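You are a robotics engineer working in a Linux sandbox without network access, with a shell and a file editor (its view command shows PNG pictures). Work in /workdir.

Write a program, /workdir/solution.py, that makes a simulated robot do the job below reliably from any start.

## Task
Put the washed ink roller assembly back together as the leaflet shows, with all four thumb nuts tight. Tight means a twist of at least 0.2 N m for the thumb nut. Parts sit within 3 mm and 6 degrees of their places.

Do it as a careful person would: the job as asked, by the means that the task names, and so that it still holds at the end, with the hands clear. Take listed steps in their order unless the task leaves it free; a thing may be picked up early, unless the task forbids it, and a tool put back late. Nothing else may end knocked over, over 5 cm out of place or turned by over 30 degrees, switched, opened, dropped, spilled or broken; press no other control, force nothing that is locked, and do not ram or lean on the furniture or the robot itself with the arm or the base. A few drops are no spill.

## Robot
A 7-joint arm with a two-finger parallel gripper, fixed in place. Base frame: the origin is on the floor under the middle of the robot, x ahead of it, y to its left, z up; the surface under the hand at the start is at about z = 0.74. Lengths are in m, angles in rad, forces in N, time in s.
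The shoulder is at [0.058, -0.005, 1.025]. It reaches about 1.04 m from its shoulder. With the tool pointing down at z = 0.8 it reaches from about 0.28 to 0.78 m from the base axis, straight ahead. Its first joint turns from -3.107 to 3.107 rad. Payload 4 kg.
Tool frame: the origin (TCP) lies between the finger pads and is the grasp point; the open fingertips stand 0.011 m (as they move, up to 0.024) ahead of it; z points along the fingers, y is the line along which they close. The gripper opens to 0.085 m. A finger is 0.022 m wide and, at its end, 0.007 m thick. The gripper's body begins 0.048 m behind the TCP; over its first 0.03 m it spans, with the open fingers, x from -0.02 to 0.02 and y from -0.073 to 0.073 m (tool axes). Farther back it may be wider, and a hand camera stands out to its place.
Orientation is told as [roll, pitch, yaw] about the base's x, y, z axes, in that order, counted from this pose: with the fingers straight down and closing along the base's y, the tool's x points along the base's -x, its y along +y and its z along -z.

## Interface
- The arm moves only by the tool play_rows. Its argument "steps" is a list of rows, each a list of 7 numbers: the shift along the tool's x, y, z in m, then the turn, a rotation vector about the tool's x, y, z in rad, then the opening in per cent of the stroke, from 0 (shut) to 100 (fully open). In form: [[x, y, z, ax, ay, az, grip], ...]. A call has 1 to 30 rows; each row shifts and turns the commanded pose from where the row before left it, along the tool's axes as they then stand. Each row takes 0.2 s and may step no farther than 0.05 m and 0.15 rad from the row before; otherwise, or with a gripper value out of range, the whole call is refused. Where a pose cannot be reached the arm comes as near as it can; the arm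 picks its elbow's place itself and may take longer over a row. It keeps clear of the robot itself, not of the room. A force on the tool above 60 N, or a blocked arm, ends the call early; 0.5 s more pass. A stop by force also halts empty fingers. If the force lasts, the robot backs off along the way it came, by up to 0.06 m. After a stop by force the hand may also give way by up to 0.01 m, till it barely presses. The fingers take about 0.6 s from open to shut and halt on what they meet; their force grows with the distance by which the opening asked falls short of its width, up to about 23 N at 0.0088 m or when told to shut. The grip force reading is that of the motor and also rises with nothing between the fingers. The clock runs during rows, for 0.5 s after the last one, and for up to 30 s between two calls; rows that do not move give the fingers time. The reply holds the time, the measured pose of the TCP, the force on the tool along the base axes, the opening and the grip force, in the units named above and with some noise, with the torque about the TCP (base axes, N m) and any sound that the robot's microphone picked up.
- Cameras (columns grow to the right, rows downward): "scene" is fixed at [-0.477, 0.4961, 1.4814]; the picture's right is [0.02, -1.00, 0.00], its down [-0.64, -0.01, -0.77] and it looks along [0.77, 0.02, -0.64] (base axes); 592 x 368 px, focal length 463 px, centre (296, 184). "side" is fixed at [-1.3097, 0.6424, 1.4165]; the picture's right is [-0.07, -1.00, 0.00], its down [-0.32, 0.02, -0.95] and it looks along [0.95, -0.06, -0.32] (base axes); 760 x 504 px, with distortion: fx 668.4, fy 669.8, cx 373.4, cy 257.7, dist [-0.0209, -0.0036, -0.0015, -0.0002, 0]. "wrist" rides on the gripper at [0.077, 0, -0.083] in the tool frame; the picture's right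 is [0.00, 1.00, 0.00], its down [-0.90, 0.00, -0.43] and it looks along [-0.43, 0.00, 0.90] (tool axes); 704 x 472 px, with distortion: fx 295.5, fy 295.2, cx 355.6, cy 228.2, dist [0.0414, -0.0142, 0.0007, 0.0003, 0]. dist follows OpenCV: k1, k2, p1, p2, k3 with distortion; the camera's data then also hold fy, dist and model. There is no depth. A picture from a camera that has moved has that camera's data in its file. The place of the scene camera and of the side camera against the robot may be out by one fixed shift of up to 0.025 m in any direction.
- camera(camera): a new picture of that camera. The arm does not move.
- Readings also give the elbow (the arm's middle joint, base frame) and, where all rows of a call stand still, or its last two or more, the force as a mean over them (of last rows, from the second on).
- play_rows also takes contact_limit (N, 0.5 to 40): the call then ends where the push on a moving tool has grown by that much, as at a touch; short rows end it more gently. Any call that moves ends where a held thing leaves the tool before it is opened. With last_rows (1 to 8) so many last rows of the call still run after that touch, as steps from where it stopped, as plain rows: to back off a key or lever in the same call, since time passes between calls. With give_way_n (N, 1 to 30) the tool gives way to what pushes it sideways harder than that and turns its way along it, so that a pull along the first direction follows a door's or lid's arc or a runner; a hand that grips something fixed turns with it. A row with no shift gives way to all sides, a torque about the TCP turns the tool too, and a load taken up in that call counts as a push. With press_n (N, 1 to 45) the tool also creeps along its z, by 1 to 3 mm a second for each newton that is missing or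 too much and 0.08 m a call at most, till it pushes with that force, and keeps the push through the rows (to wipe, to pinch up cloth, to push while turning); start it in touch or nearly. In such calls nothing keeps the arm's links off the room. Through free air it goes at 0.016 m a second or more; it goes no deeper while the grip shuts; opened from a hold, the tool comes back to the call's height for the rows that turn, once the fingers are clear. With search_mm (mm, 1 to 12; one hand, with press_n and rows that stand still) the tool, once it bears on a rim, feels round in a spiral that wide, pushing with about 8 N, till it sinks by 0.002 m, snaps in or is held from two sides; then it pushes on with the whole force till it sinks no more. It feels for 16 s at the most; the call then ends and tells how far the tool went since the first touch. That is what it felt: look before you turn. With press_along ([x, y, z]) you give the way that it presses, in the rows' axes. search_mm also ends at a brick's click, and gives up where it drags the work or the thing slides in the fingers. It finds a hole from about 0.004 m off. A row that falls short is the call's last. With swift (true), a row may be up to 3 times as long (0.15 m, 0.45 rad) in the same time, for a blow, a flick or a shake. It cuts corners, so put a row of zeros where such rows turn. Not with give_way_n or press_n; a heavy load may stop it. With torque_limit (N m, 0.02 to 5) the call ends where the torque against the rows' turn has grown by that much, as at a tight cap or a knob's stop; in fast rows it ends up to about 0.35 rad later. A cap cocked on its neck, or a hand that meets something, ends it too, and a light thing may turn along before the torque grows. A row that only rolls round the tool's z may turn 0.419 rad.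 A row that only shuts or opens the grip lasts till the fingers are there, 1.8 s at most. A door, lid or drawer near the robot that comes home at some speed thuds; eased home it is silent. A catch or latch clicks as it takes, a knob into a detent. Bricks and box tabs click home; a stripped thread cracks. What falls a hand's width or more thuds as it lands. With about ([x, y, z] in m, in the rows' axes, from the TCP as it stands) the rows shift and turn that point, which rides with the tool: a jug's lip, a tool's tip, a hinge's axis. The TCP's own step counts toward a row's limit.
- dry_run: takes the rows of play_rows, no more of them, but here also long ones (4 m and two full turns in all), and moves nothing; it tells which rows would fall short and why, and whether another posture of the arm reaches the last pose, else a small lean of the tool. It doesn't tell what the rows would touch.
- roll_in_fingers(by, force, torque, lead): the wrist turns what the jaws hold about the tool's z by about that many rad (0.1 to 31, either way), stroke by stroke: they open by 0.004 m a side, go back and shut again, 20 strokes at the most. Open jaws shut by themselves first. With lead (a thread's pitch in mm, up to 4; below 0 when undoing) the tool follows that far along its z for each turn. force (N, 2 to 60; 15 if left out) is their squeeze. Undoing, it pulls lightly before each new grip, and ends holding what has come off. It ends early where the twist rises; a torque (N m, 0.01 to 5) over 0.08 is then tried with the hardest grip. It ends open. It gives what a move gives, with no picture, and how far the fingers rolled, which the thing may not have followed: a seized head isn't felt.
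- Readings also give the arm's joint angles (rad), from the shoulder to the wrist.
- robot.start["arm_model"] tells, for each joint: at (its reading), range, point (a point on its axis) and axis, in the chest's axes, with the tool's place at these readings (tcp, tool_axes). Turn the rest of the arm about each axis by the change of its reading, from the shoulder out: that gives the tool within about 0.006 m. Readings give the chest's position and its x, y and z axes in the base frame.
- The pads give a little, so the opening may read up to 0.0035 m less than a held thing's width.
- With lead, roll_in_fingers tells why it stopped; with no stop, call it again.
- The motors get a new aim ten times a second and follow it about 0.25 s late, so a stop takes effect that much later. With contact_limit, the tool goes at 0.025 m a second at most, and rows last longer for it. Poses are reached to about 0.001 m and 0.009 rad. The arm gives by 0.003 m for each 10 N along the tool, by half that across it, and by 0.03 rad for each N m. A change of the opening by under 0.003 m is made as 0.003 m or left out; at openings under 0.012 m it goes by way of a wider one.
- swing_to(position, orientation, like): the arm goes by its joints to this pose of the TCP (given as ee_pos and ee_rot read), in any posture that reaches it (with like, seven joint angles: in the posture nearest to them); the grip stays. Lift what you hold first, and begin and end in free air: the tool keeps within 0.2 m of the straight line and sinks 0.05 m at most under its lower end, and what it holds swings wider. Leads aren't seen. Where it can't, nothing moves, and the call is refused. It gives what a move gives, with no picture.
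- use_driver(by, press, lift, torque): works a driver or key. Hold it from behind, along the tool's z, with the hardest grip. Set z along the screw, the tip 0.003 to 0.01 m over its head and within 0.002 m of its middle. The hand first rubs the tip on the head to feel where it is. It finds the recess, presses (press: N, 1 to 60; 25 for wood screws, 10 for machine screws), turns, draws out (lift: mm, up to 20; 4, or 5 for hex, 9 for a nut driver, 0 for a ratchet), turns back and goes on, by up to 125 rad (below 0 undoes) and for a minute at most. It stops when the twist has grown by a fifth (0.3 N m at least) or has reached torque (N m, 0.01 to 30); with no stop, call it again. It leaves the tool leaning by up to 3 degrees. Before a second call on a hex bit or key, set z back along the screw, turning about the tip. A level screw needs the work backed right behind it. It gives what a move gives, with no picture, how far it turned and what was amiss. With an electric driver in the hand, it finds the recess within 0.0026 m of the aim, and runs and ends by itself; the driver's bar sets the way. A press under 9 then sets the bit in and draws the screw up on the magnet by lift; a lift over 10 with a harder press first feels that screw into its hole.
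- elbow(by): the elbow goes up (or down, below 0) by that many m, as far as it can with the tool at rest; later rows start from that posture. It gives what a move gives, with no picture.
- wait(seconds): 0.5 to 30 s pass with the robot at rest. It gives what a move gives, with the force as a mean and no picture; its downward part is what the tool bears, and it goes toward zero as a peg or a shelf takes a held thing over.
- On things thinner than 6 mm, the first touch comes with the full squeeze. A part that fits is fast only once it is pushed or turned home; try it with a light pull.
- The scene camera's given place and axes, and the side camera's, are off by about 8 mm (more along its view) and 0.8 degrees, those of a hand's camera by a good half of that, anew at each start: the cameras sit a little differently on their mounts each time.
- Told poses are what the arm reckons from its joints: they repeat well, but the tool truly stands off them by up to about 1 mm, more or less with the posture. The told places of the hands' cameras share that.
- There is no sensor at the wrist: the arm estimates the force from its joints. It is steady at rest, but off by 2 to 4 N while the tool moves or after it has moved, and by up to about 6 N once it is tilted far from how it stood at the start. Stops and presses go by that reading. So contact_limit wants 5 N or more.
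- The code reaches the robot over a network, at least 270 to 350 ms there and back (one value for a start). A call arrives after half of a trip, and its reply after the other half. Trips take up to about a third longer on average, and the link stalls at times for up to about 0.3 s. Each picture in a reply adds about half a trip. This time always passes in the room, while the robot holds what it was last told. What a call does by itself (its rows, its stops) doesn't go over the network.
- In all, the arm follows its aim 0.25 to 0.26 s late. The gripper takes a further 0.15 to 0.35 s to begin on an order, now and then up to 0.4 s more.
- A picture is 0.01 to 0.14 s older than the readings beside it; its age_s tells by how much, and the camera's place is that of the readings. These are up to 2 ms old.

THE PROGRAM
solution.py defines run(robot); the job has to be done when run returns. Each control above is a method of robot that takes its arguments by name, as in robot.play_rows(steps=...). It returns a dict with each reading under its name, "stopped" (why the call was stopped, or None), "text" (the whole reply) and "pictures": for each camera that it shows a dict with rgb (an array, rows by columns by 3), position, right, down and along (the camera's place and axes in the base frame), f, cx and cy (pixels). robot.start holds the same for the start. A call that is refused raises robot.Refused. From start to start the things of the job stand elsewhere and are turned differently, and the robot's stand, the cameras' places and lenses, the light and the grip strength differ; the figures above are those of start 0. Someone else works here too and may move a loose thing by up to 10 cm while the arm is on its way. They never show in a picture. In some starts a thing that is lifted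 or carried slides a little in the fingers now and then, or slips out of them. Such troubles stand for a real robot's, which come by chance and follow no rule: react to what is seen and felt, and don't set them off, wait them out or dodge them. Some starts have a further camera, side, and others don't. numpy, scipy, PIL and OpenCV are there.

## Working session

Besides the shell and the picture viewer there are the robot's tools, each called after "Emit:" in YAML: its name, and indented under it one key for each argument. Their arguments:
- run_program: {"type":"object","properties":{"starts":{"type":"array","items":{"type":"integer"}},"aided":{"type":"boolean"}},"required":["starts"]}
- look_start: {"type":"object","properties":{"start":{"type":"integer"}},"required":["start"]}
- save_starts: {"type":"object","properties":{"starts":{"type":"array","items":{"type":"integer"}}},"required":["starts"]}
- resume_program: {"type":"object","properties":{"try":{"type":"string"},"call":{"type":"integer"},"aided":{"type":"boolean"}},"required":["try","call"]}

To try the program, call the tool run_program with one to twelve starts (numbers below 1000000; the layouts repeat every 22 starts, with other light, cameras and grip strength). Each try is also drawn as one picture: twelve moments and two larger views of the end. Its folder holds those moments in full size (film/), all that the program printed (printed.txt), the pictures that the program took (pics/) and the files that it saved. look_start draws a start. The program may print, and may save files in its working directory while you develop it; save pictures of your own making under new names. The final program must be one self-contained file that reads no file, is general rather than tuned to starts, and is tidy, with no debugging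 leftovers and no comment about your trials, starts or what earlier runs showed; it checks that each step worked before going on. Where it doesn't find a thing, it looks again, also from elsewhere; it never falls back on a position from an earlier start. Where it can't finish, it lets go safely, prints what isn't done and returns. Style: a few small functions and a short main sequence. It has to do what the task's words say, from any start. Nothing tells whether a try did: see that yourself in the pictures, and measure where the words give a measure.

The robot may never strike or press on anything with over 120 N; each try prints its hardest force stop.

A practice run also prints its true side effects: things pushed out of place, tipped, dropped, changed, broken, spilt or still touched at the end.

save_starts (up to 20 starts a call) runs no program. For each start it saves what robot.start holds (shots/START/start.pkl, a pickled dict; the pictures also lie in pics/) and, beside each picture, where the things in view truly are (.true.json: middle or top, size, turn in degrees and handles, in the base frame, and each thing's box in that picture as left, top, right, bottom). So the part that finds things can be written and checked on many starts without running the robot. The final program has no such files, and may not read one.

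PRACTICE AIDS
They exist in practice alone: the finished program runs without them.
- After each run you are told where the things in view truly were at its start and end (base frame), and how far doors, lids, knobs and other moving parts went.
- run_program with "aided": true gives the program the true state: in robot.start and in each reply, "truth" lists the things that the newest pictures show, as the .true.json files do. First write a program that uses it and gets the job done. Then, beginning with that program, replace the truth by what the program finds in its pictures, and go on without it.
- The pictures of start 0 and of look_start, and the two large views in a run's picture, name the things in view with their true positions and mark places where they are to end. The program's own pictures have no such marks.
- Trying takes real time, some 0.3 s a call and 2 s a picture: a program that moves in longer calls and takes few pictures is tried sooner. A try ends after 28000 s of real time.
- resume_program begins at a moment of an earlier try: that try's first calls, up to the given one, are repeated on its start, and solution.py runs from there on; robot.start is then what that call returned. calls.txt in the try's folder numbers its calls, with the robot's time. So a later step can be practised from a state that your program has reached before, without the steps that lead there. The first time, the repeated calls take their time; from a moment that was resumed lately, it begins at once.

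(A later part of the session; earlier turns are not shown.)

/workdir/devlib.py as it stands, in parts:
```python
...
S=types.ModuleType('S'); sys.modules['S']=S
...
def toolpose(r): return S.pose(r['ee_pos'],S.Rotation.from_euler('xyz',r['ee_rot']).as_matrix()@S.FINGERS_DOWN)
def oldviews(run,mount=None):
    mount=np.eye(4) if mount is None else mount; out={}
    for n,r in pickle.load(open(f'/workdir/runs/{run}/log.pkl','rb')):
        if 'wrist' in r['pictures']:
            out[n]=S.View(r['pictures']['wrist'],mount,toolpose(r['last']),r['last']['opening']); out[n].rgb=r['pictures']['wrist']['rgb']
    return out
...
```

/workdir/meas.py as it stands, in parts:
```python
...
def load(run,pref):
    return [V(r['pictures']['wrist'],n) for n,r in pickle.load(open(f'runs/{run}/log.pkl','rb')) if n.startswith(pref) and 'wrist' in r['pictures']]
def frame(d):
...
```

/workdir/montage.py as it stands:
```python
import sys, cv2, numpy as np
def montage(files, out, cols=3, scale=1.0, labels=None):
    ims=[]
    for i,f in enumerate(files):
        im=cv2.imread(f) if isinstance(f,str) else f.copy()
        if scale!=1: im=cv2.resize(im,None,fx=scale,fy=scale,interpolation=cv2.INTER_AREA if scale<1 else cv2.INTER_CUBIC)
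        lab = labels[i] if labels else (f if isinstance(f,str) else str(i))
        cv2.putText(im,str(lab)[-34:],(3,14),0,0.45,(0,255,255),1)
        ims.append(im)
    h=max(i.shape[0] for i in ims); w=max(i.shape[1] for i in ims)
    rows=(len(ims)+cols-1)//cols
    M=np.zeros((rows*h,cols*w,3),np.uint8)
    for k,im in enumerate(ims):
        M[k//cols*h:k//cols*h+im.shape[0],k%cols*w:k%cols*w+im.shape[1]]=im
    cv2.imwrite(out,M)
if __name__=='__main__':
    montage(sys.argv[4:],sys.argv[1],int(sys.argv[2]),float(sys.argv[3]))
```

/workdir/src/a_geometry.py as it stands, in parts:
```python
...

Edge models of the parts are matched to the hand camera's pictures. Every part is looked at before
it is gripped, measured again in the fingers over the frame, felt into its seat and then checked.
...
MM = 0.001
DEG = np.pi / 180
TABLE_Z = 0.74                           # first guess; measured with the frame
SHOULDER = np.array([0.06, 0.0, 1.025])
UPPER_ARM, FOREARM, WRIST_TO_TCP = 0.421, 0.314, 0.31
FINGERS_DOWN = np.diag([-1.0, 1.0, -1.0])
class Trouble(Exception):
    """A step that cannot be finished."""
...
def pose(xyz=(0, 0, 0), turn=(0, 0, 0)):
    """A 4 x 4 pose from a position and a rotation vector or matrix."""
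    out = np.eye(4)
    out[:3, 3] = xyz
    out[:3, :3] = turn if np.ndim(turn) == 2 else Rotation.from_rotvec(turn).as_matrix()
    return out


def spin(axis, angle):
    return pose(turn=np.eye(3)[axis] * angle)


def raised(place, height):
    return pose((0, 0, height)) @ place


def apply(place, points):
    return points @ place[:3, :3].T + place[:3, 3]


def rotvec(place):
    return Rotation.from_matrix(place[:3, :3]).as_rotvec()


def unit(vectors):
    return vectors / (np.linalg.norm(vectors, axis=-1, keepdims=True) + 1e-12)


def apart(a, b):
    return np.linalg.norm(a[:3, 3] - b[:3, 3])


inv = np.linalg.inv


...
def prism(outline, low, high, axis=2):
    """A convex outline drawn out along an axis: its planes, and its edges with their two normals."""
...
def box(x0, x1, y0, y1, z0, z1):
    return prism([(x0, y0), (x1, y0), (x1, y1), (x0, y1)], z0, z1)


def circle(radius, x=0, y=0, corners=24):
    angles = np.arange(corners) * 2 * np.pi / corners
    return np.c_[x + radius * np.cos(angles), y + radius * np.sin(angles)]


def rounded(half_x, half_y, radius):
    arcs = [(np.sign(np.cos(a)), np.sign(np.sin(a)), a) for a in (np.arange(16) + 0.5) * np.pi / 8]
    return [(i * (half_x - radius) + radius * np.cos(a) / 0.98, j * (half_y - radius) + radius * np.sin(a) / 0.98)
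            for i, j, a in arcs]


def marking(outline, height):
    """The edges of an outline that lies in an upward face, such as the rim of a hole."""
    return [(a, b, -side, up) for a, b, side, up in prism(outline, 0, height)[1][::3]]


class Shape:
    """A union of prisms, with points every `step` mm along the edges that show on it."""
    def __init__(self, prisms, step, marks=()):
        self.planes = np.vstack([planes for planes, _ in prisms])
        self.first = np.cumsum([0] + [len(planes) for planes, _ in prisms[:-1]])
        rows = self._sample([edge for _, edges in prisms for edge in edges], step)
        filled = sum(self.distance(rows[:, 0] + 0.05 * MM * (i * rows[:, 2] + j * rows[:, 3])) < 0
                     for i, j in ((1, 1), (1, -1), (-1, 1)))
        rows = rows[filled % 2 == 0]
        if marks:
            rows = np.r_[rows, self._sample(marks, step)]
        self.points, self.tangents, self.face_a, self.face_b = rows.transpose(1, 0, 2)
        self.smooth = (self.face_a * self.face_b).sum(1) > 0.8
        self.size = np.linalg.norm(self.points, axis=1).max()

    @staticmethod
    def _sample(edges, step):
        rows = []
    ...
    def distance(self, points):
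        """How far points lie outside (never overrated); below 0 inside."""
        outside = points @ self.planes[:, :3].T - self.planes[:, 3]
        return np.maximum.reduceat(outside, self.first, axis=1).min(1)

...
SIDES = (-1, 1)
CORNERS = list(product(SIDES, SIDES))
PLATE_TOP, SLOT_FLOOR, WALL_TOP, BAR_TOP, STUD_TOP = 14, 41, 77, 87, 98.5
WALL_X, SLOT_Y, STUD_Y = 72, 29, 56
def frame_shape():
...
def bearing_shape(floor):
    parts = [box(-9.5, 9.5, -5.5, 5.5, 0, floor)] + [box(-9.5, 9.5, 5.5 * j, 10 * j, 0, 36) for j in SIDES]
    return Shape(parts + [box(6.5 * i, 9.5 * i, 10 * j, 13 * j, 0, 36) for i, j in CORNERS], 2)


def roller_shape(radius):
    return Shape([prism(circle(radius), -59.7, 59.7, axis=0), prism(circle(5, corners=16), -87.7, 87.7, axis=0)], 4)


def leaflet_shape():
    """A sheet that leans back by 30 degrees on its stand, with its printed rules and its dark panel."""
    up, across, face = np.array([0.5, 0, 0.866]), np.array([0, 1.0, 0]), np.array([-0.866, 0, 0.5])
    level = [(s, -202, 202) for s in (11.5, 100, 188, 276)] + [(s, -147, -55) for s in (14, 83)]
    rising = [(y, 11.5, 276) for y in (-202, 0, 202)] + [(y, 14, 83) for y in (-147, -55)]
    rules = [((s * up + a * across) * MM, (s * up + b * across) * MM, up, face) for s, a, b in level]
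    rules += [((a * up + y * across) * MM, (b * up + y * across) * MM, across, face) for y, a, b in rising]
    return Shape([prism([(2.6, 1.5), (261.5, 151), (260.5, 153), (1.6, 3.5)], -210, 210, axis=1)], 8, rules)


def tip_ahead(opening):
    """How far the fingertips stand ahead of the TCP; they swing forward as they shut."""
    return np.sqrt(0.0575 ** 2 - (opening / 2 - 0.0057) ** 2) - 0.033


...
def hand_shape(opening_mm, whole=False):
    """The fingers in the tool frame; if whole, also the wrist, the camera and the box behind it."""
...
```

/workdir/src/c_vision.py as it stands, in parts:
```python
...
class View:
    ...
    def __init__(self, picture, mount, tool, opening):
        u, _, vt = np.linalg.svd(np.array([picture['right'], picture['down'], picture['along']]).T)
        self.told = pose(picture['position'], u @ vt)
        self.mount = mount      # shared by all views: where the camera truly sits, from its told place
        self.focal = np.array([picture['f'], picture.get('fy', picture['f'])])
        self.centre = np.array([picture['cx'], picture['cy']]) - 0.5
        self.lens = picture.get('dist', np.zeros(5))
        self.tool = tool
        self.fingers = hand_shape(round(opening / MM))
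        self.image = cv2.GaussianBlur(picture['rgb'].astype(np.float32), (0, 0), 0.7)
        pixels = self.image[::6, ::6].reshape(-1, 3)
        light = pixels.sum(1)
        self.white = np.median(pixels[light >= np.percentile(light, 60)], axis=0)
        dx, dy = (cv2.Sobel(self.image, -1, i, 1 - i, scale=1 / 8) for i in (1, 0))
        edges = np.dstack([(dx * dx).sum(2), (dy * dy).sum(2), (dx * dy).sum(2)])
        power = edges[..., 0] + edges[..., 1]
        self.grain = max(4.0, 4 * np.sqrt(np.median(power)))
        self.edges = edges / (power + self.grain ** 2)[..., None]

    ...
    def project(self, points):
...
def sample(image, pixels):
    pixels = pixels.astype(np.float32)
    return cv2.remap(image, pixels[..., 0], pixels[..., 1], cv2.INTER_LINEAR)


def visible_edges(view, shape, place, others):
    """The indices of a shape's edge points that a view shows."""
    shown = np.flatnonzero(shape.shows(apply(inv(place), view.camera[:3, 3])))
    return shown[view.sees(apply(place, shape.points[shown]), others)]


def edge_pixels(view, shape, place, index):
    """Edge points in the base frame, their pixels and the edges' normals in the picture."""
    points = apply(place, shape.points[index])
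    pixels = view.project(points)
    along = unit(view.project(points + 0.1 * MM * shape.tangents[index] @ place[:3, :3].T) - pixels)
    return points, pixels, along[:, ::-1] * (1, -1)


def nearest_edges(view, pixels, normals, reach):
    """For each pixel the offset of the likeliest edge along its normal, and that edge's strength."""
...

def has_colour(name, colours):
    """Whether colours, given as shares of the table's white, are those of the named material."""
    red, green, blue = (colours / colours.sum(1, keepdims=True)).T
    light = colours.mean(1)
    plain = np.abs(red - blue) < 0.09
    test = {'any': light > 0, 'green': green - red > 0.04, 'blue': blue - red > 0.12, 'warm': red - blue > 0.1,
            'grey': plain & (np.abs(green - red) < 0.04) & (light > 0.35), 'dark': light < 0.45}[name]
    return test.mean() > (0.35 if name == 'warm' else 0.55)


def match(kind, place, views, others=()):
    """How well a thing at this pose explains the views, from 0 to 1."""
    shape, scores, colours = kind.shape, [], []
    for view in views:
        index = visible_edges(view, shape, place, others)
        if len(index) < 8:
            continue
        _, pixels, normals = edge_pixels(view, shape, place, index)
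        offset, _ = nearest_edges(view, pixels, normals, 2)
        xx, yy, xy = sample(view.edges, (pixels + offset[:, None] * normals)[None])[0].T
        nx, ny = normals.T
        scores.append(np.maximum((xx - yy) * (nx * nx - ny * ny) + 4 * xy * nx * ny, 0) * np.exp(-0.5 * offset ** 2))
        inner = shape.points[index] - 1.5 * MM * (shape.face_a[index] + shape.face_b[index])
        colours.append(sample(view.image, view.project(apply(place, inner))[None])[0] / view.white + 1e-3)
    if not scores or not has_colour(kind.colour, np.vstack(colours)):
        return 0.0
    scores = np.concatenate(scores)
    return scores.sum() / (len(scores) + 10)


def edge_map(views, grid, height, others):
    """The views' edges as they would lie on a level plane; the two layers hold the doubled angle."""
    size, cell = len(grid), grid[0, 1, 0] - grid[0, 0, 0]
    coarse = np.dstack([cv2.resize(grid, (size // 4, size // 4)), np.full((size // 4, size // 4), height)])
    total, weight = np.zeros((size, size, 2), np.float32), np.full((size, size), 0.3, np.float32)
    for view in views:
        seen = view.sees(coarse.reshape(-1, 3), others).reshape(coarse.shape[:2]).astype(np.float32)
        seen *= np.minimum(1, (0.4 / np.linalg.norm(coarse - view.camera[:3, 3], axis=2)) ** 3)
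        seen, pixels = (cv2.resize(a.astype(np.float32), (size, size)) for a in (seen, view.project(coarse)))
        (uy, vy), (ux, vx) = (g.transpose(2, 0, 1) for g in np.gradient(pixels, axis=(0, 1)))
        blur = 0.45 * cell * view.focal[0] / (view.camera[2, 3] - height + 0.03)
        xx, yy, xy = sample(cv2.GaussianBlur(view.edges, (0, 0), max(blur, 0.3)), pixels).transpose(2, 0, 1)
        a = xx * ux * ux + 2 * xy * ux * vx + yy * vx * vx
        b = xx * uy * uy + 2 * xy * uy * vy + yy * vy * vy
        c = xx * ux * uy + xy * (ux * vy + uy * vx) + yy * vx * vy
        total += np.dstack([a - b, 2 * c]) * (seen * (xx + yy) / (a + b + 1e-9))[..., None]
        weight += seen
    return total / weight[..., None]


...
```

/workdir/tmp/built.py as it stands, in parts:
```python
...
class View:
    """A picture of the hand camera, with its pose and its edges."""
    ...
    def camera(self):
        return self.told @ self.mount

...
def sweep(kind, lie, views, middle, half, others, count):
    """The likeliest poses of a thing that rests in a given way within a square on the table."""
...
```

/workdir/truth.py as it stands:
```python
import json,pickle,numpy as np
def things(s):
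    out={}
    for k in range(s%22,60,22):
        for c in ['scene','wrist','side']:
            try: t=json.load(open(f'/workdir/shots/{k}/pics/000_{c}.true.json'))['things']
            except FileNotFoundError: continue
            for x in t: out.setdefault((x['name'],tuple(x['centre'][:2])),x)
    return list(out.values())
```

View /workdir/tmp/a.png

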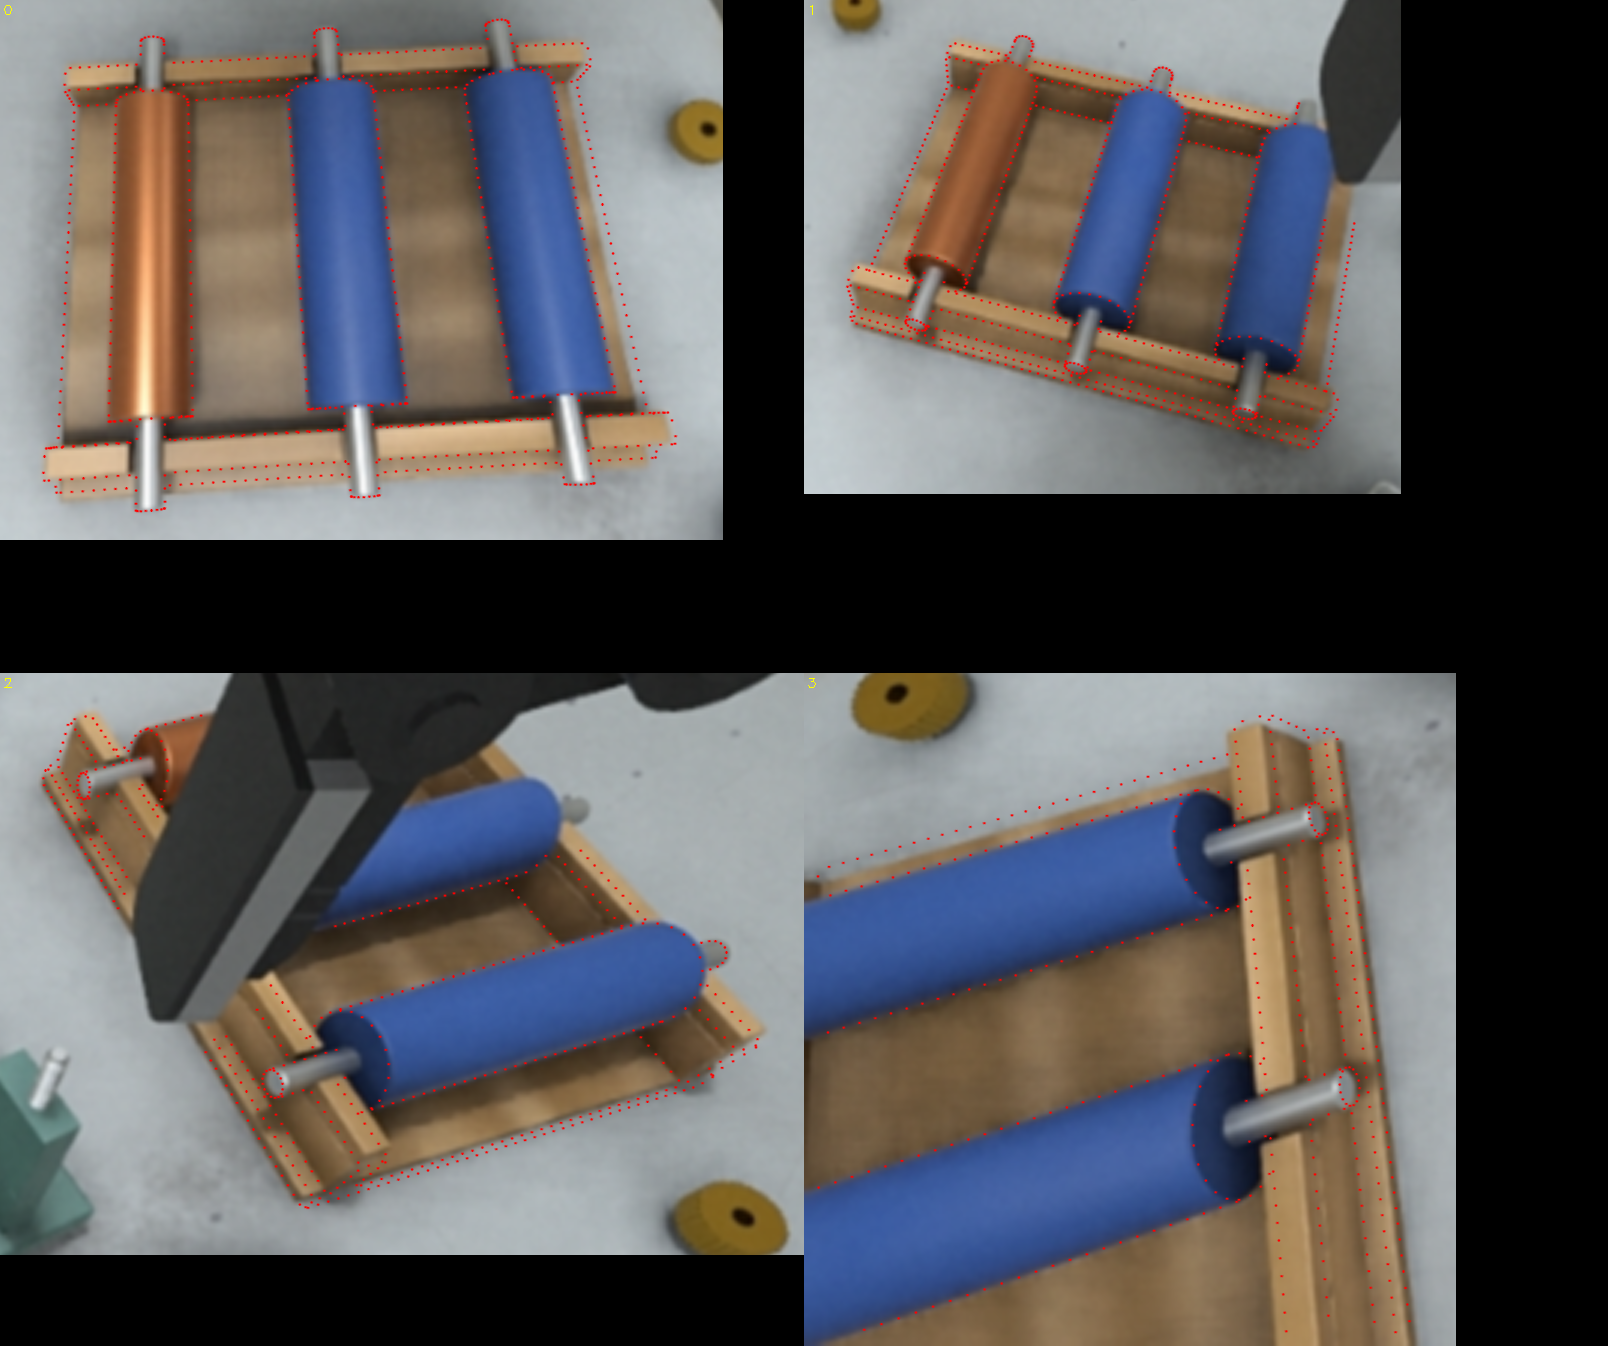

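```bash
cd /workdir && python - <<'E'
p='src/a_geometry.py'; s=open(p).read()
s=s.replace('''        self.size = np.linalg.norm(self.points, axis=1).max()
''','''        self.size = np.linalg.norm(self.points, axis=1).max()
        spread = self.points[:, :2] / np.abs(self.points[:, :2]).max(0)
        self.side = np.c_[spread, -spread].argmax(1)
''')
s=s.replace('''def leaflet_shape():''','''def rack_shape():
    return Shape([box(-84, 84, -110, 110, 0, 6)] + [box(67 * i, 77 * i, -110, 110, 6, 31) for i in SIDES], 5)


def leaflet_shape():''')
s=s.replace('''inv = np.linalg.inv
''','''def angle_between(a, b):
    return np.arccos(np.clip(unit(a) @ unit(b), -1, 1))


inv = np.linalg.inv
UP = np.array([0.0, 0.0, 1.0])
''')
open(p,'w').write(s)

p='src/c_vision.py'; s=open(p).read()
a=s.index('def has_colour'); b=s.index('def edge_map')
s=s[:a]+'''def has_colour(name, colours):
    """Whether colours, given as shares of the table's white, are those of the named material."""
    red, green, blue = (colours / colours.sum(1, keepdims=True)).T
    light = colours.mean(1)
    plain = (np.abs(red - blue) < 0.09) & (np.abs(green - red) < 0.04)
    test, share = {'any': (light > 0, 0), 'green': (green - red > 0.04, 0.4), 'blue': (blue - red > 0.12, 0.3),
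                   'warm': (red - blue > 0.1, 0.3), 'grey': (plain & (light > 0.35), 0.55),
                   'dark': (light < 0.65, 0.55)}[name]
    return test.mean() > share


def match(kind, place, views, others=()):
    """How well a thing at this pose explains the views on each of its four sides, from 0 to 1."""
    shape, scores, sides, colours = kind.shape, [], [], []
    for view in views:
        index = visible_edges(view, shape, place, others)
        if len(index) < 8:
            continue
        _, pixels, normals = edge_pixels(view, shape, place, index)
        offset, _ = nearest_edges(view, pixels, normals, 2)
        xx, yy, xy = sample(view.edges, (pixels + offset[:, None] * normals)[None])[0].T
        nx, ny = normals.T
        scores.append(np.maximum((xx - yy) * (nx * nx - ny * ny) + 4 * xy * nx * ny, 0) * np.exp(-0.5 * offset ** 2))
        sides.append(shape.side[index])
        inner = shape.points[index] - 1.5 * MM * (shape.face_a[index] + shape.face_b[index])
        colours.append(sample(view.image, view.project(apply(place, inner))[None])[0] / view.white + 1e-3)
    if not scores or not has_colour(kind.colour, np.vstack(colours)):
        return 0.0
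    sides = np.concatenate(sides)
    means = (np.bincount(sides, np.concatenate(scores), 4) + 0.7) / (np.bincount(sides, minlength=4) + 2)
    return float(np.prod(means) ** 0.25)


'''+s[b:]
s=s.replace("np.percentile(light, 60)","np.percentile(light, 70)")
open(p,'w').write(s)
E
cat > src/b_kinds.py <<'E'


# ---------------------------------------------------------------- the things of the job

@dataclass(eq=False)
class Kind:
    name: str
    shape: Shape                # what it looks like
    bulk: Shape                 # what the hand keeps clear of
    colour: str
    cell: float                 # grid of the search over the table, mm
    levels: tuple               # heights of the edges that this search uses, mm
    count: int = 1
    across: int = 1             # its axis along which the fingers close to fit it
    depth: float = 0            # how far below its top the fingertips go, mm
    entry: float = 0            # height over its seat at which it can first meet something, mm
    drop: float = 0             # height over its seat from which it slides home by itself, mm
    lies: list = field(default_factory=lambda: [pose()])   # ways to rest on the table, the usual one first


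@dataclass(eq=False)
class Thing:
    kind: Kind
    pose: np.ndarray
    seat: np.ndarray = None     # its place in the frame, once it is there


def block(half_x, half_y, low, high):
    return Shape([box(-half_x, half_x, -half_y, half_y, low, high)], 6)


def bearing_kind(name, floor, colour, count):
    return Kind(name, bearing_shape(floor), block(9.5, 13, 0, 36), colour, 1.5, (36,), count,
                across=0, depth=20, entry=36, drop=10)


def roller_kind(name, radius, colour, count, entry, drop):
    shape = roller_shape(radius)
    return Kind(name, shape, shape, colour, 3, (29,), count,
                depth=radius + 7, entry=entry, drop=drop, lies=[pose((0, 0, 29 * MM))])


FRAME = Kind('roller frame', frame_shape(), frame_shape(), 'green', 4, (PLATE_TOP, WALL_TOP))
LEAFLET = Kind('leaflet', leaflet_shape(), Shape([prism([(0, 0), (262, 151), (0, 190)], -210, 210, axis=1)], 12),
               'any', 6, (6, 87, 163, 239, 261))
RACK = Kind('rack', rack_shape(), rack_shape(), 'warm', 4, (6, 31))
PAN = Kind('drip pan', Shape([prism(rounded(50, 28, 6), 0, 16)], 4, marking(rounded(48.5, 26.5, 4.5), 16)),
           block(50, 28, 0, 16), 'grey', 2.5, (16,), depth=9, entry=5)
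BRONZE = bearing_kind('bronze bearing', 6, 'warm', 4)
NYLON = bearing_kind('nylon bearing', 24, 'grey', 2)
RUBBER = roller_kind('rubber roller', 18, 'blue', 2, entry=30, drop=6)
COPPER = roller_kind('copper roller', 15, 'warm', 1, entry=12, drop=10)
BAR = Kind('keeper bar', Shape([box(-68, 68, -9, 9, 0, 10)], 3,
                               [e for i in SIDES for e in marking(circle(4, STUD_Y * i, 0, 12), 10)]),
           block(68, 9, 0, 10), 'dark', 2.5, (10,), 2, depth=8, entry=21.5, drop=12)
NUT = Kind('thumb nut', Shape([prism(circle(13.5), 5, 14)], 3, marking(circle(3.3, corners=12), 14)),
           Shape([prism(circle(13, corners=12), 0, 14)], 6), 'warm', 1.5, (14,), 4, depth=10, entry=5.5)
KINDS = (FRAME, LEAFLET, RACK, RUBBER, COPPER, PAN, BAR, BRONZE, NYLON, NUT)

NUT_TRAVEL = 6              # how far a nut runs down its stud, mm


def seat_at(x, y, z, yaw=0):
    return pose(np.array([x, y, z]) * MM, (0, 0, yaw))


STEPS = ([(PAN, seat_at(0, 0, PLATE_TOP))]
         + [(BRONZE, seat_at(WALL_X * i, SLOT_Y * j, SLOT_FLOOR)) for i, j in CORNERS]
         + [(NYLON, seat_at(WALL_X * i, 0, SLOT_FLOOR)) for i in SIDES]
         + [(RUBBER, seat_at(0, SLOT_Y * j, 52)) for j in SIDES]
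         + [(COPPER, seat_at(0, 0, 70.2))]
         + [(BAR, seat_at(WALL_X * i, 0, WALL_TOP, np.pi / 2)) for i in SIDES]
         + [(NUT, seat_at(WALL_X * i, STUD_Y * j, BAR_TOP + NUT_TRAVEL)) for i, j in CORNERS + []][:4])
E
sed -i 's/ in CORNERS + \[\]\]\[:4\])/ in CORNERS])/' src/b_kinds.py
cat > src/d_motion.py <<'E'


# ---------------------------------------------------------------- moving

def polar(tool):
    """A tool pose as radius, azimuth, height, two parts of its lean, and the wrist's roll."""
    x, y, _ = tool[:3, 3] - SHOULDER
    azimuth = np.arctan2(y, x)
    turn = spin(2, -azimuth)[:3, :3] @ tool[:3, :3] @ FINGERS_DOWN
    lean = unit(np.cross(UP, turn[:, 2])) * angle_between(UP, turn[:, 2])
    level = pose(turn=-lean)[:3, :3] @ turn
    return np.array([np.hypot(x, y), azimuth, tool[2, 3], *lean[:2], np.arctan2(-level[1, 0], -level[0, 0])])


def from_polar(radius, azimuth, height, lean_x, lean_y, roll):
    return (pose(SHOULDER * (1, 1, 0), (0, 0, azimuth)) @ pose((radius, 0, height), (lean_x, lean_y, 0))
            @ spin(2, roll - np.pi) @ pose(turn=FINGERS_DOWN))


def lean_of(tool):
    return angle_between(tool[:3, 2], -UP)


def wrist_of(tool):
    return tool[:3, 3] - WRIST_TO_TCP * tool[:3, 2] - SHOULDER


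def reachable(tool):
    """Whether the arm reaches a pose with its elbow up and its wrist joints off their stops."""
    wrist = wrist_of(tool)
    span, radius = np.linalg.norm(wrist), np.hypot(*wrist[:2])
    if span > LONGEST_REACH or radius < 0.24:
        return False
    slope = np.arctan2(wrist[2], radius) - np.arccos((FOREARM ** 2 + span ** 2 - UPPER_ARM ** 2) / (2 * FOREARM * span))
    forearm = np.r_[unit(wrist[:2]) * np.cos(slope), np.sin(slope)]
    return 0.3 < angle_between(forearm, tool[:3, 2]) < 2.0 and abs(polar(tool)[5]) < 2.75 - lean_of(tool)


def gap(shape, place, things):
    """The least distance from a shape to any of the things, up to 3 cm."""
    points, least = apply(place, shape.points), 0.03
    for thing in things:
        bulk = thing.kind.bulk
        near = points[np.linalg.norm(points - thing.pose[:3, 3], axis=1) < bulk.size + 0.03]
        if len(near):
            least = min(least, bulk.distance(apply(inv(thing.pose), near)).min(),
                        shape.distance(apply(inv(place) @ thing.pose, bulk.points)).min())
    return least


def line(start, goal, step):
    """Poses on the straight way to a goal, at most a step apart."""
    shift, turn = goal[:3, 3] - start[:3, 3], rotvec(inv(start) @ goal)
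    count = int(max(np.linalg.norm(shift) / step, np.linalg.norm(turn) / 0.1)) + 1
    return [pose(shift * share) @ start @ pose(turn=turn * share) for share in np.arange(1, count + 1) / count]


def arc(start, goal):
    """Poses on the way round the shoulder between two polar poses, drawn in where it is too far."""
    change = goal - start
    length = np.linalg.norm(change[:3] * (1, max(start[0], goal[0]), 1))
    turn = np.linalg.norm(change[3:5]) + abs(change[1] + change[5]) + 0.3 * abs(change[1])
    count = int(max(length / 0.035, turn / 0.125)) + 1
    poses = []
    for share in np.arange(1, count + 1) / count:
        point = start + change * share
        while np.linalg.norm(wrist_of(from_polar(*point))) > LONGEST_REACH + 3 * MM:
            point[0] -= 2 * MM
        poses.append(from_polar(*point))
    return poses


def routes(start, goal):
    """Ways between two polar poses as lists of poses, the lowest and most direct first."""
    yield arc(start, goal)
    for height, radius in product(np.arange(0.85, 1.1, 0.03), (1.0, 0.58, 0.45)):
        ends = [np.r_[end[:2], max(end[2], height), end[3:]] for end in (start, goal)]
        inner = [np.r_[min(end[0], radius), end[1:]] for end in ends]
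        corners = [start, ends[0], *inner, ends[1], goal]
        legs = [arc(a, b) for a, b in zip(corners, corners[1:]) if not np.allclose(a, b)]
        yield [tool for leg in legs for tool in leg + leg[-1:]][:-1]


class Arm:
    """The robot's calls, with poses given in the base frame."""

    def __init__(self, robot):
        self.robot, self.reading, self.grip = robot, robot.start, 100.0

    @property
    def tool(self):
        turn = Rotation.from_euler('xyz', self.reading['ee_rot']).as_matrix()
        return pose(self.reading['ee_pos'], turn @ FINGERS_DOWN)

    @property
    def opening(self):
        return self.reading['opening']

    @property
    def stance(self):
        """The tool's polar pose, with the roll counted as the last joint counts it."""
        stance = polar(self.tool)
        stance[5] += 2 * np.pi * round((self.reading['joint angles'][6] - stance[5]) / (2 * np.pi))
        return stance

    def call(self, name, **arguments):
        """Make a call that moves, and tell why it stopped if it did."""
        try:
            self.reading = getattr(self.robot, name)(**arguments)
        except self.robot.Refused as refusal:
            raise Trouble(f'{name} was refused: {refusal}') from None
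        return self.reading['stopped']

    def play(self, poses, **options):
        """Go through the poses; a change of grip goes with the first of them."""
        for first in range(0, len(poses), 30):
            chain = [self.tool] + poses[first:first + 30]
            chain[1:2] = line(chain[0], chain[1], 0.045) if first else chain[1:2]
            steps = [inv(a) @ b for a, b in zip(chain, chain[1:])]
            rows = [[*map(float, step[:3, 3]), *map(float, rotvec(step)), self.grip] for step in steps]
            for part in (rows[:30], rows[30:]):
                stopped = part and self.call('play_rows', steps=part, **options)
                if stopped:
                    return stopped
        return None

    def jaws(self, opening):
        self.grip = float(np.clip(opening / 0.085 * 100, 0, 100))
        self.play([self.tool])

    def straighten(self):
        """Take up the posture with the elbow up and the wrist's roll near its middle."""
        azimuth = self.stance[1]
        tool = from_polar(0.45, azimuth, 1.1, 0, 0, 1.57)
        angles = Rotation.from_matrix(tool[:3, :3] @ FINGERS_DOWN).as_euler('xyz')
        self.call('swing_to', position=tool[:3, 3].tolist(), orientation=angles.tolist(),
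                  like=[float(azimuth), 0.3, 0, 1.4, 0, 1.4, 1.57])
E
sed -i 's/^UPPER_ARM, FOREARM, WRIST_TO_TCP = .*/&\nLONGEST_REACH = 0.718                    # from the shoulder to the wrist/' src/a_geometry.py
python - <<'E'
from devlib import *
T=S.from_polar(.5,.3,1.0,.1,-.3,1.2); print(S.polar(T), T.round(2))
V=oldviews('007_start13'); 
for n,r in pickle.load(open(f'/workdir/runs/007_start13/log.pkl','rb')):
    print(n,S.polar(toolpose(r['last'])).round(2),r['last']['joint angles'])
E
```

```text
[ 0.5  0.3  1.   0.1 -0.3  1.2] [[ 0.05  0.97  0.25  0.54]
 [ 0.98 -0.09  0.18  0.15]
 [ 0.2   0.24 -0.95  1.  ]
 [ 0.    0.    0.    1.  ]]
survey0 [ 0.56  1.88  1.04 -0.    0.    1.57] [1.749, 0.648, -0.29, 0.981, 0.175, 1.538, 1.463]
survey1 [ 0.56  1.53  1.04 -0.    0.    1.57] [1.447, 0.634, -0.183, 0.995, 0.11, 1.522, 1.501]
survey2 [ 0.56  1.19  1.04  0.01 -0.    1.57] [1.14, 0.627, -0.084, 1.0, 0.044, 1.517, 1.548]
survey3 [ 0.56  0.84  1.04  0.   -0.    1.57] [0.827, 0.621, -0.012, 1.005, 0.002, 1.513, 1.567]
survey4 [ 0.56  0.49  1.04  0.   -0.    1.57] [0.529, 0.62, 0.101, 1.007, -0.065, 1.517, 1.614]
survey5 [ 0.56  0.14  1.04  0.   -0.    1.57] [0.236, 0.625, 0.213, 1.004, -0.126, 1.524, 1.653]
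cal0 [ 0.49  1.07  0.94 -0.   -0.    2.3 ] [0.885, 0.534, -0.281, 1.511, 0.159, 1.117, 2.169]
cal1 [ 0.52  1.16  0.93 -0.25  0.04  1.42] [1.312, 0.648, 0.023, 1.363, 0.244, 1.213, 1.196]
cal2 [ 0.52  1.01  0.95  0.17 -0.17  0.79] [0.906, 0.475, 0.009, 1.602, -0.237, 0.93, 1.031]
cal3 [ 0.53  0.98  0.94 -0.07 -0.07 -0.75] [1.342, 0.597, 0.541, 1.443, -0.264, 1.11, -0.553]
cal4 [ 0.5   0.95  0.94 -0.01 -0.   -2.03] [1.45, 0.635, 0.852, 1.508, -0.492, 1.222, -1.613]
```

```bash
cd /workdir && python - <<'E'
p='src/d_motion.py'; s=open(p).read()
a=s.index('    def play(self'); b=s.index('    def jaws')
s=s[:a]+'''    def play(self, poses, **options):
        """Go through the poses, and tell why the arm stopped short if it did."""
        steps = [inv(a) @ b for a, b in zip([self.tool] + poses, poses)]
        rows = [[*map(float, step[:3, 3]), *map(float, rotvec(step)), self.grip] for step in steps]
        for first in range(0, len(rows), 30):
            stopped = self.call('play_rows', steps=rows[first:first + 30], **options)
            if stopped:
                return stopped
        return None

    def feel(self, *goals, gentle=8 * MM):
        """Go by straight ways until something is touched, slowly at the end; tell how far it fell short."""
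        last = ([self.tool] + list(goals))[-2]
        slow = pose(unit(last[:3, 3] - goals[-1][:3, 3]) * min(gentle, apart(last, goals[-1]))) @ goals[-1]
        corners = [self.tool, *goals[:-1], slow]
        poses = [tool for a, b in zip(corners, corners[1:]) for tool in line(a, b, 0.03)]
        self.play(poses + line(slow, goals[-1], 2 * MM), contact_limit=7)
        return apart(self.tool, goals[-1])

'''+s[b:]
open(p,'w').write(s)
E
cat > src/e_bench.py <<'E'


# ---------------------------------------------------------------- knowing where things are

SURE = 0.4                  # a match that counts as found
ON_TABLE = np.array([3 * MM, 3 * MM, 3 * MM, 0.1, 0.1, 0.1])


class Bench:
    """What is known of the things on the table, and the looks and moves that go by it."""

    def __init__(self, robot):
        self.arm = Arm(robot)
        self.things = []
        self.level = TABLE_Z
        self.mount = np.eye(4)
        self.held, self.hold = None, None       # the thing in the fingers, and its pose in the tool frame
        scene = robot.start['pictures']['scene']
        along = np.array(scene['along'])
        spot = scene['position'] + along * (TABLE_Z - scene['position'][2]) / along[2] - SHOULDER
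        self.azimuth = np.arctan2(spot[1], spot[0])     # where the scene camera looks

    @property
    def frame(self):
        return next(thing for thing in self.things if thing.kind is FRAME)

    def loose(self, kind):
        return [thing for thing in self.things if thing.kind is kind and thing.seat is None]

    def besides(self, *left_out):
        return [thing for thing in self.things if thing not in left_out]

    def room(self, tool, opening, *left_out, hold=None):
        """The least distance from the hand, and from what it holds, to the things and the table."""
        things, hand = self.besides(self.held, *left_out), hand_shape(round(opening / MM), True)
        least = min(gap(hand, tool, things), apply(tool, hand.points)[:, 2].min() - self.level + 4 * MM)
        return least if hold is None else min(least, gap(self.held.kind.bulk, tool @ hold, things))

    def move(self, goal):
        """Take the tool to a pose on a way that is clear of everything."""
        arm = self.arm
        opening = max(arm.opening, arm.grip * 0.85 * MM)
        margin = min(0.012, 0.7 * min(self.room(tool, opening, hold=self.hold) for tool in (arm.tool, goal)) - 0.5 * MM)
        for poses in routes(arm.stance, polar(goal)):
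            if all(self.room(tool, opening, hold=self.hold) > margin for tool in poses):
                stopped = arm.play(poses)
                self.check_hold(stopped)
                if apart(arm.tool, goal) > 0.015:
                    raise Trouble(f'the arm stopped on its way: {stopped}')
                return
        raise Trouble('no clear way for the hand')

    def check_hold(self, stopped=None):
        """Keep the held thing's pose up to date, and notice when it has left the fingers."""
        if self.held is None:
            return
        self.held.pose = self.arm.tool @ self.hold
        width = np.ptp(apply(self.hold, self.held.kind.bulk.points)[:, 1])
        if self.arm.opening < width - 5 * MM or 'left the' in (stopped or ''):
            lost, self.held, self.hold = self.held, None, None
            self.things.remove(lost)
            raise Trouble(f'the {lost.kind.name} slipped out of the fingers')

    def view(self):
        picture = self.arm.robot.camera(camera='wrist')['pictures']['wrist']
        return View(picture, self.mount, self.arm.tool, self.arm.opening)

    def look_at(self, point, distance, rolls):
        """Views of a point with the wrist rolled each of these ways, as far as there is room."""
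        azimuth = np.arctan2(point[1], point[0] - SHOULDER[0])
        for roll in rolls:
            tools = (from_polar(0, azimuth, 0, 0, -lean * DEG, roll) for lean in (0, 10, 20, 30, 40))
            tools = (pose(point - apply(tool, CAMERA_PLACE + distance * CAMERA_AXIS)) @ tool for tool in tools)
            tool = next((tool for tool in tools if reachable(tool) and self.room(tool, 0.085) > 0.02), None)
            if tool is not None:
                self.move(tool)
                yield self.view()

    def refit(self, kind, place, views, others, reaches=(4, 3, 2, 1.5)):
        """The best pose near this one for a thing that stays at rest on what it lies on, and its match."""
        upright = np.abs(place[2, :3]) > 0.7
        place = fit(kind.shape, place, views, ON_TABLE * np.r_[~upright, upright], others, reaches)
        return match(kind, place, views, others), place

    def find(self, kind, views, middle, half):
        """Search a square of the table for the things of a kind that are missing."""
        missing = kind.count - sum(thing.kind is kind for thing in self.things)
        if missing <= 0:
            return
        guesses = sweep(kind, kind.lies[0], views, np.r_[middle[:2], self.level], half, self.things, missing + 10)
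        reaches = (10, 6, 4, 3, 2) if kind.cell > 3 else (3, 2, 1.5)
        found = [self.refit(kind, guess, views, self.things, reaches) for guess in guesses]
        for score, place in sorted(found, key=lambda pair: -pair[0]):
            clear = gap(kind.bulk, place, [t for t in self.things if t.kind is not RACK]) > -3 * MM
            if missing and score > SURE and clear:
                self.things.append(Thing(kind, place))
                missing -= 1

    def place_frame(self, place):
        self.frame.pose = place
        for thing in self.things:
            if thing.seat is not None:
                thing.pose = place @ thing.seat

    def see_frame(self, views):
        score, place = self.refit(FRAME, self.frame.pose, views, self.besides(self.frame), (6, 4, 3, 2, 1.5))
        if score < SURE:
            raise Trouble('the frame is not where it was')
        self.place_frame(place)

    def scan(self, radius=0.56, roll=1.57):
        """Views along an arc over the table."""
        self.arm.grip, views = 100.0, []
        for offset in (-52, -32, -12, 8, 28, 48)[::1 if self.arm.stance[1] < self.azimuth else -1]:
            self.move(from_polar(radius, self.azimuth + offset * DEG, 1.04, 0, 0, roll))
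            views.append(self.view())
        return views

    def middle(self):
        return from_polar(0.56, self.azimuth, self.level, 0, 0, 0)[:3, 3]

    def calibrate(self, views, height_slack):
        """Find how the camera sits on the hand from views of the frame."""
        slack = [5 * MM, 5 * MM, height_slack, 0, 0, 0.05]
        self.frame.pose = fit(FRAME.shape, self.frame.pose, views, slack, self.besides(self.frame),
                              (12, 8, 5, 3, 2, 1.5), mount_slack=[4 * MM] * 3 + [0.012] * 3)

    def touch_plate(self):
        """Measure the table's height by touching the frame's plate."""
        tip = tip_ahead(0.02)
        plate = from_polar(*polar(self.frame.pose)[:2], self.level + PLATE_TOP * MM + tip, 0, 0, 0)
        tools = [plate @ spin(2, turn) for turn in np.arange(12) * np.pi / 6]
        tool = max(filter(reachable, tools), key=lambda tool: self.room(raised(tool, 0.02), 0.02))
        self.arm.grip = 0.02 / 0.085 * 100
        self.move(raised(tool, 0.03))
        if self.arm.feel(raised(tool, -6 * MM), gentle=0.012) > MM:
            self.level = self.arm.tool[2, 3] - tip_ahead(self.arm.opening) - PLATE_TOP * MM
        self.arm.play(line(self.arm.tool, raised(tool, 0.03), 0.02))
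        self.frame.pose[2, 3] = self.level


def survey(bench):
    """Find all the things, and how the camera sits."""
    bench.arm.straighten()
    views = bench.scan()
    bench.find(FRAME, views, bench.middle(), 0.35)
    bench.calibrate(views, 3 * MM)
    bench.level = bench.frame.pose[2, 3]
    bench.find(LEAFLET, views, bench.frame.pose[:3, 3], 0.3)
    for view in bench.look_at(bench.frame.pose[:3, 3] + 0.03 * UP, 0.27, (2.3, 1.2, 0, -1.2, -2.3)):
        views.append(view)
        bench.calibrate(views, 3 * MM)
    bench.level = bench.frame.pose[2, 3]
    bench.touch_plate()
    bench.calibrate(views, 0)
    bench.things = [bench.frame]
    for kind in KINDS:
        bench.find(kind, views, bench.middle(), 0.6 if kind is not LEAFLET else 0.4)
E
sed -i 's/^FINGERS_DOWN = .*/&\nCAMERA_PLACE, CAMERA_AXIS = np.array([0.077, 0, -0.083]), np.array([-0.43, 0, 0.9])/' src/a_geometry.py
cat > src/f_job.py <<'E'


def run(robot):
    bench = Bench(robot)
    survey(bench)
E
mkdir -p dev; cat > dev/z_debug.py <<'E'


# ================================================================ development hooks
import pickle as _pickle, time as _time, os as _os, traceback as _tb, resource as _res
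_LOG = open('trace.txt', 'w', buffering=1)
_REC = []
_KNOWN = {'clock', 'ee_pos', 'ee_rot', 'wrist_force', 'moment', 'opening', 'gripper_force', 'joint angles', 'elbow',
          'chest position', 'chest axes', "joints allow a turn about the tool's z of"}
_STATE = {'clock': 0.0}
def dbg(*a):
    print('   #', *a, file=_LOG)
def _p(T): return '(%.4f %.4f %.4f y%.1f)' % (*T[:3, 3], np.degrees(np.arctan2(T[1, 0], T[0, 0])))
def _d(A, B):
    D = inv(A) @ B
    return 'd(%.1f %.1f %.1f)mm (%.1f %.1f %.1f)deg' % (*D[:3, 3] * 1000, *np.degrees(rotvec(D)))
class _Proxy:
    def __init__(s, robot):
        s._r = robot; s.start = robot.start; s.Refused = robot.Refused; s.n = 0
    def __getattr__(s, name):
        f = getattr(s._r, name)
        def call(**kw):
            s.n += 1
            opts = {k: v for k, v in kw.items() if k not in ('steps', 'position', 'orientation', 'like')}
            try: r = f(**kw)
            except s.Refused as e:
                print(s.n, name, 'REFUSED', e, file=_LOG); _REC.append((name, kw, str(e))); raise
            slim = dict(r); slim['pictures'] = {c: {k: v for k, v in p.items() if k != 'rgb'} for c, p in r.get('pictures', {}).items()}
            _REC.append((name, kw, slim))
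            if 'ee_pos' in r:
                _STATE['clock'] = r['clock']
                extra = [l for l in r['text'].split('\n') if l.split(':')[0] not in _KNOWN and l.strip() and not l.startswith('stopped')]
                print(s.n, name, len(kw.get('steps', [])), opts or '', 't%.0f' % r['clock'], np.round(r['ee_pos'], 4), 'F', r['wrist_force'], 'Mz', r['moment'][2], 'op %.1f' % (r['opening'] * 1000),
                      'q3,7 %.2f %.2f' % (r['joint angles'][2], r['joint angles'][6]), 'elb %.2f' % r['elbow'][2], r['stopped'] or '', extra or '', file=_LOG)
            else: print(s.n, name, opts, file=_LOG)
            return r
        return call
_find = Bench.find
def _find2(s, kind, *a, **k):
    n = len(s.things); t = _time.process_time(); out = _find(s, kind, *a, **k)
    if _time.process_time() - t > 0.05:
        dbg('find', kind.name, [(_p(x.pose), round(match(x.kind, x.pose, a[0], s.besides(x)), 2)) for x in s.things[n:]], 'cpu %.1f' % (_time.process_time() - t))
    return out
Bench.find = _find2
_cal = Bench.calibrate
def _cal2(s, views, *a):
    _cal(s, views, *a); dbg('cal', _p(s.frame.pose), _d(np.eye(4), s.mount), 'match %.2f' % match(FRAME, s.frame.pose, views[-1:]))
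Bench.calibrate = _cal2
_init = Bench.__init__
def _init2(s, *a):
    _init(s, *a); _STATE['bench'] = s
Bench.__init__ = _init2
_run = run
def run(robot):
    try:
        _run(_Proxy(robot))
    except Exception:
        print(_tb.format_exc()[-900:]); dbg(_tb.format_exc())
    b = _STATE['bench']
    start = dict(robot.start); start['pictures'] = {c: {k: v for k, v in p.items() if k != 'rgb'} for c, p in start['pictures'].items()}
    _pickle.dump(dict(start=start, calls=_REC, mount=b.mount, level=b.level, things=[(t.kind.name, t.pose, t.seat) for t in b.things]), open('rec.pkl', 'wb'))
    print('things %d clock %.0f cpu %.0f rss %d' % (len(b.things), _STATE['clock'], _time.process_time(), _res.getrusage(0).ru_maxrss // 1024))
E
cat > mk.py <<'E'
import sys,glob
s=''.join(open(f).read() for f in sorted(glob.glob('/workdir/src/*.py')))
if 'final' not in sys.argv: s+=open('/workdir/dev/z_debug.py').read()
for a in sys.argv[1:]:
    if a.endswith('.py'): s+=open(a).read()
compile(s,'solution.py','exec'); open('/workdir/solution.py','w').write(s); print(len(s.split('\n')),'lines')
E
python mk.py; python -c "import solution"; rm -f trace.txt
(for i in $(seq 1 40); do sleep 6; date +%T; free -m | sed -n 2p; ps -eo rss,pcpu,cmd --sort=-rss | head -3 | cut -c1-150; done > tmp/mon.txt 2>&1 &) 
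```

```text
857 lines
```

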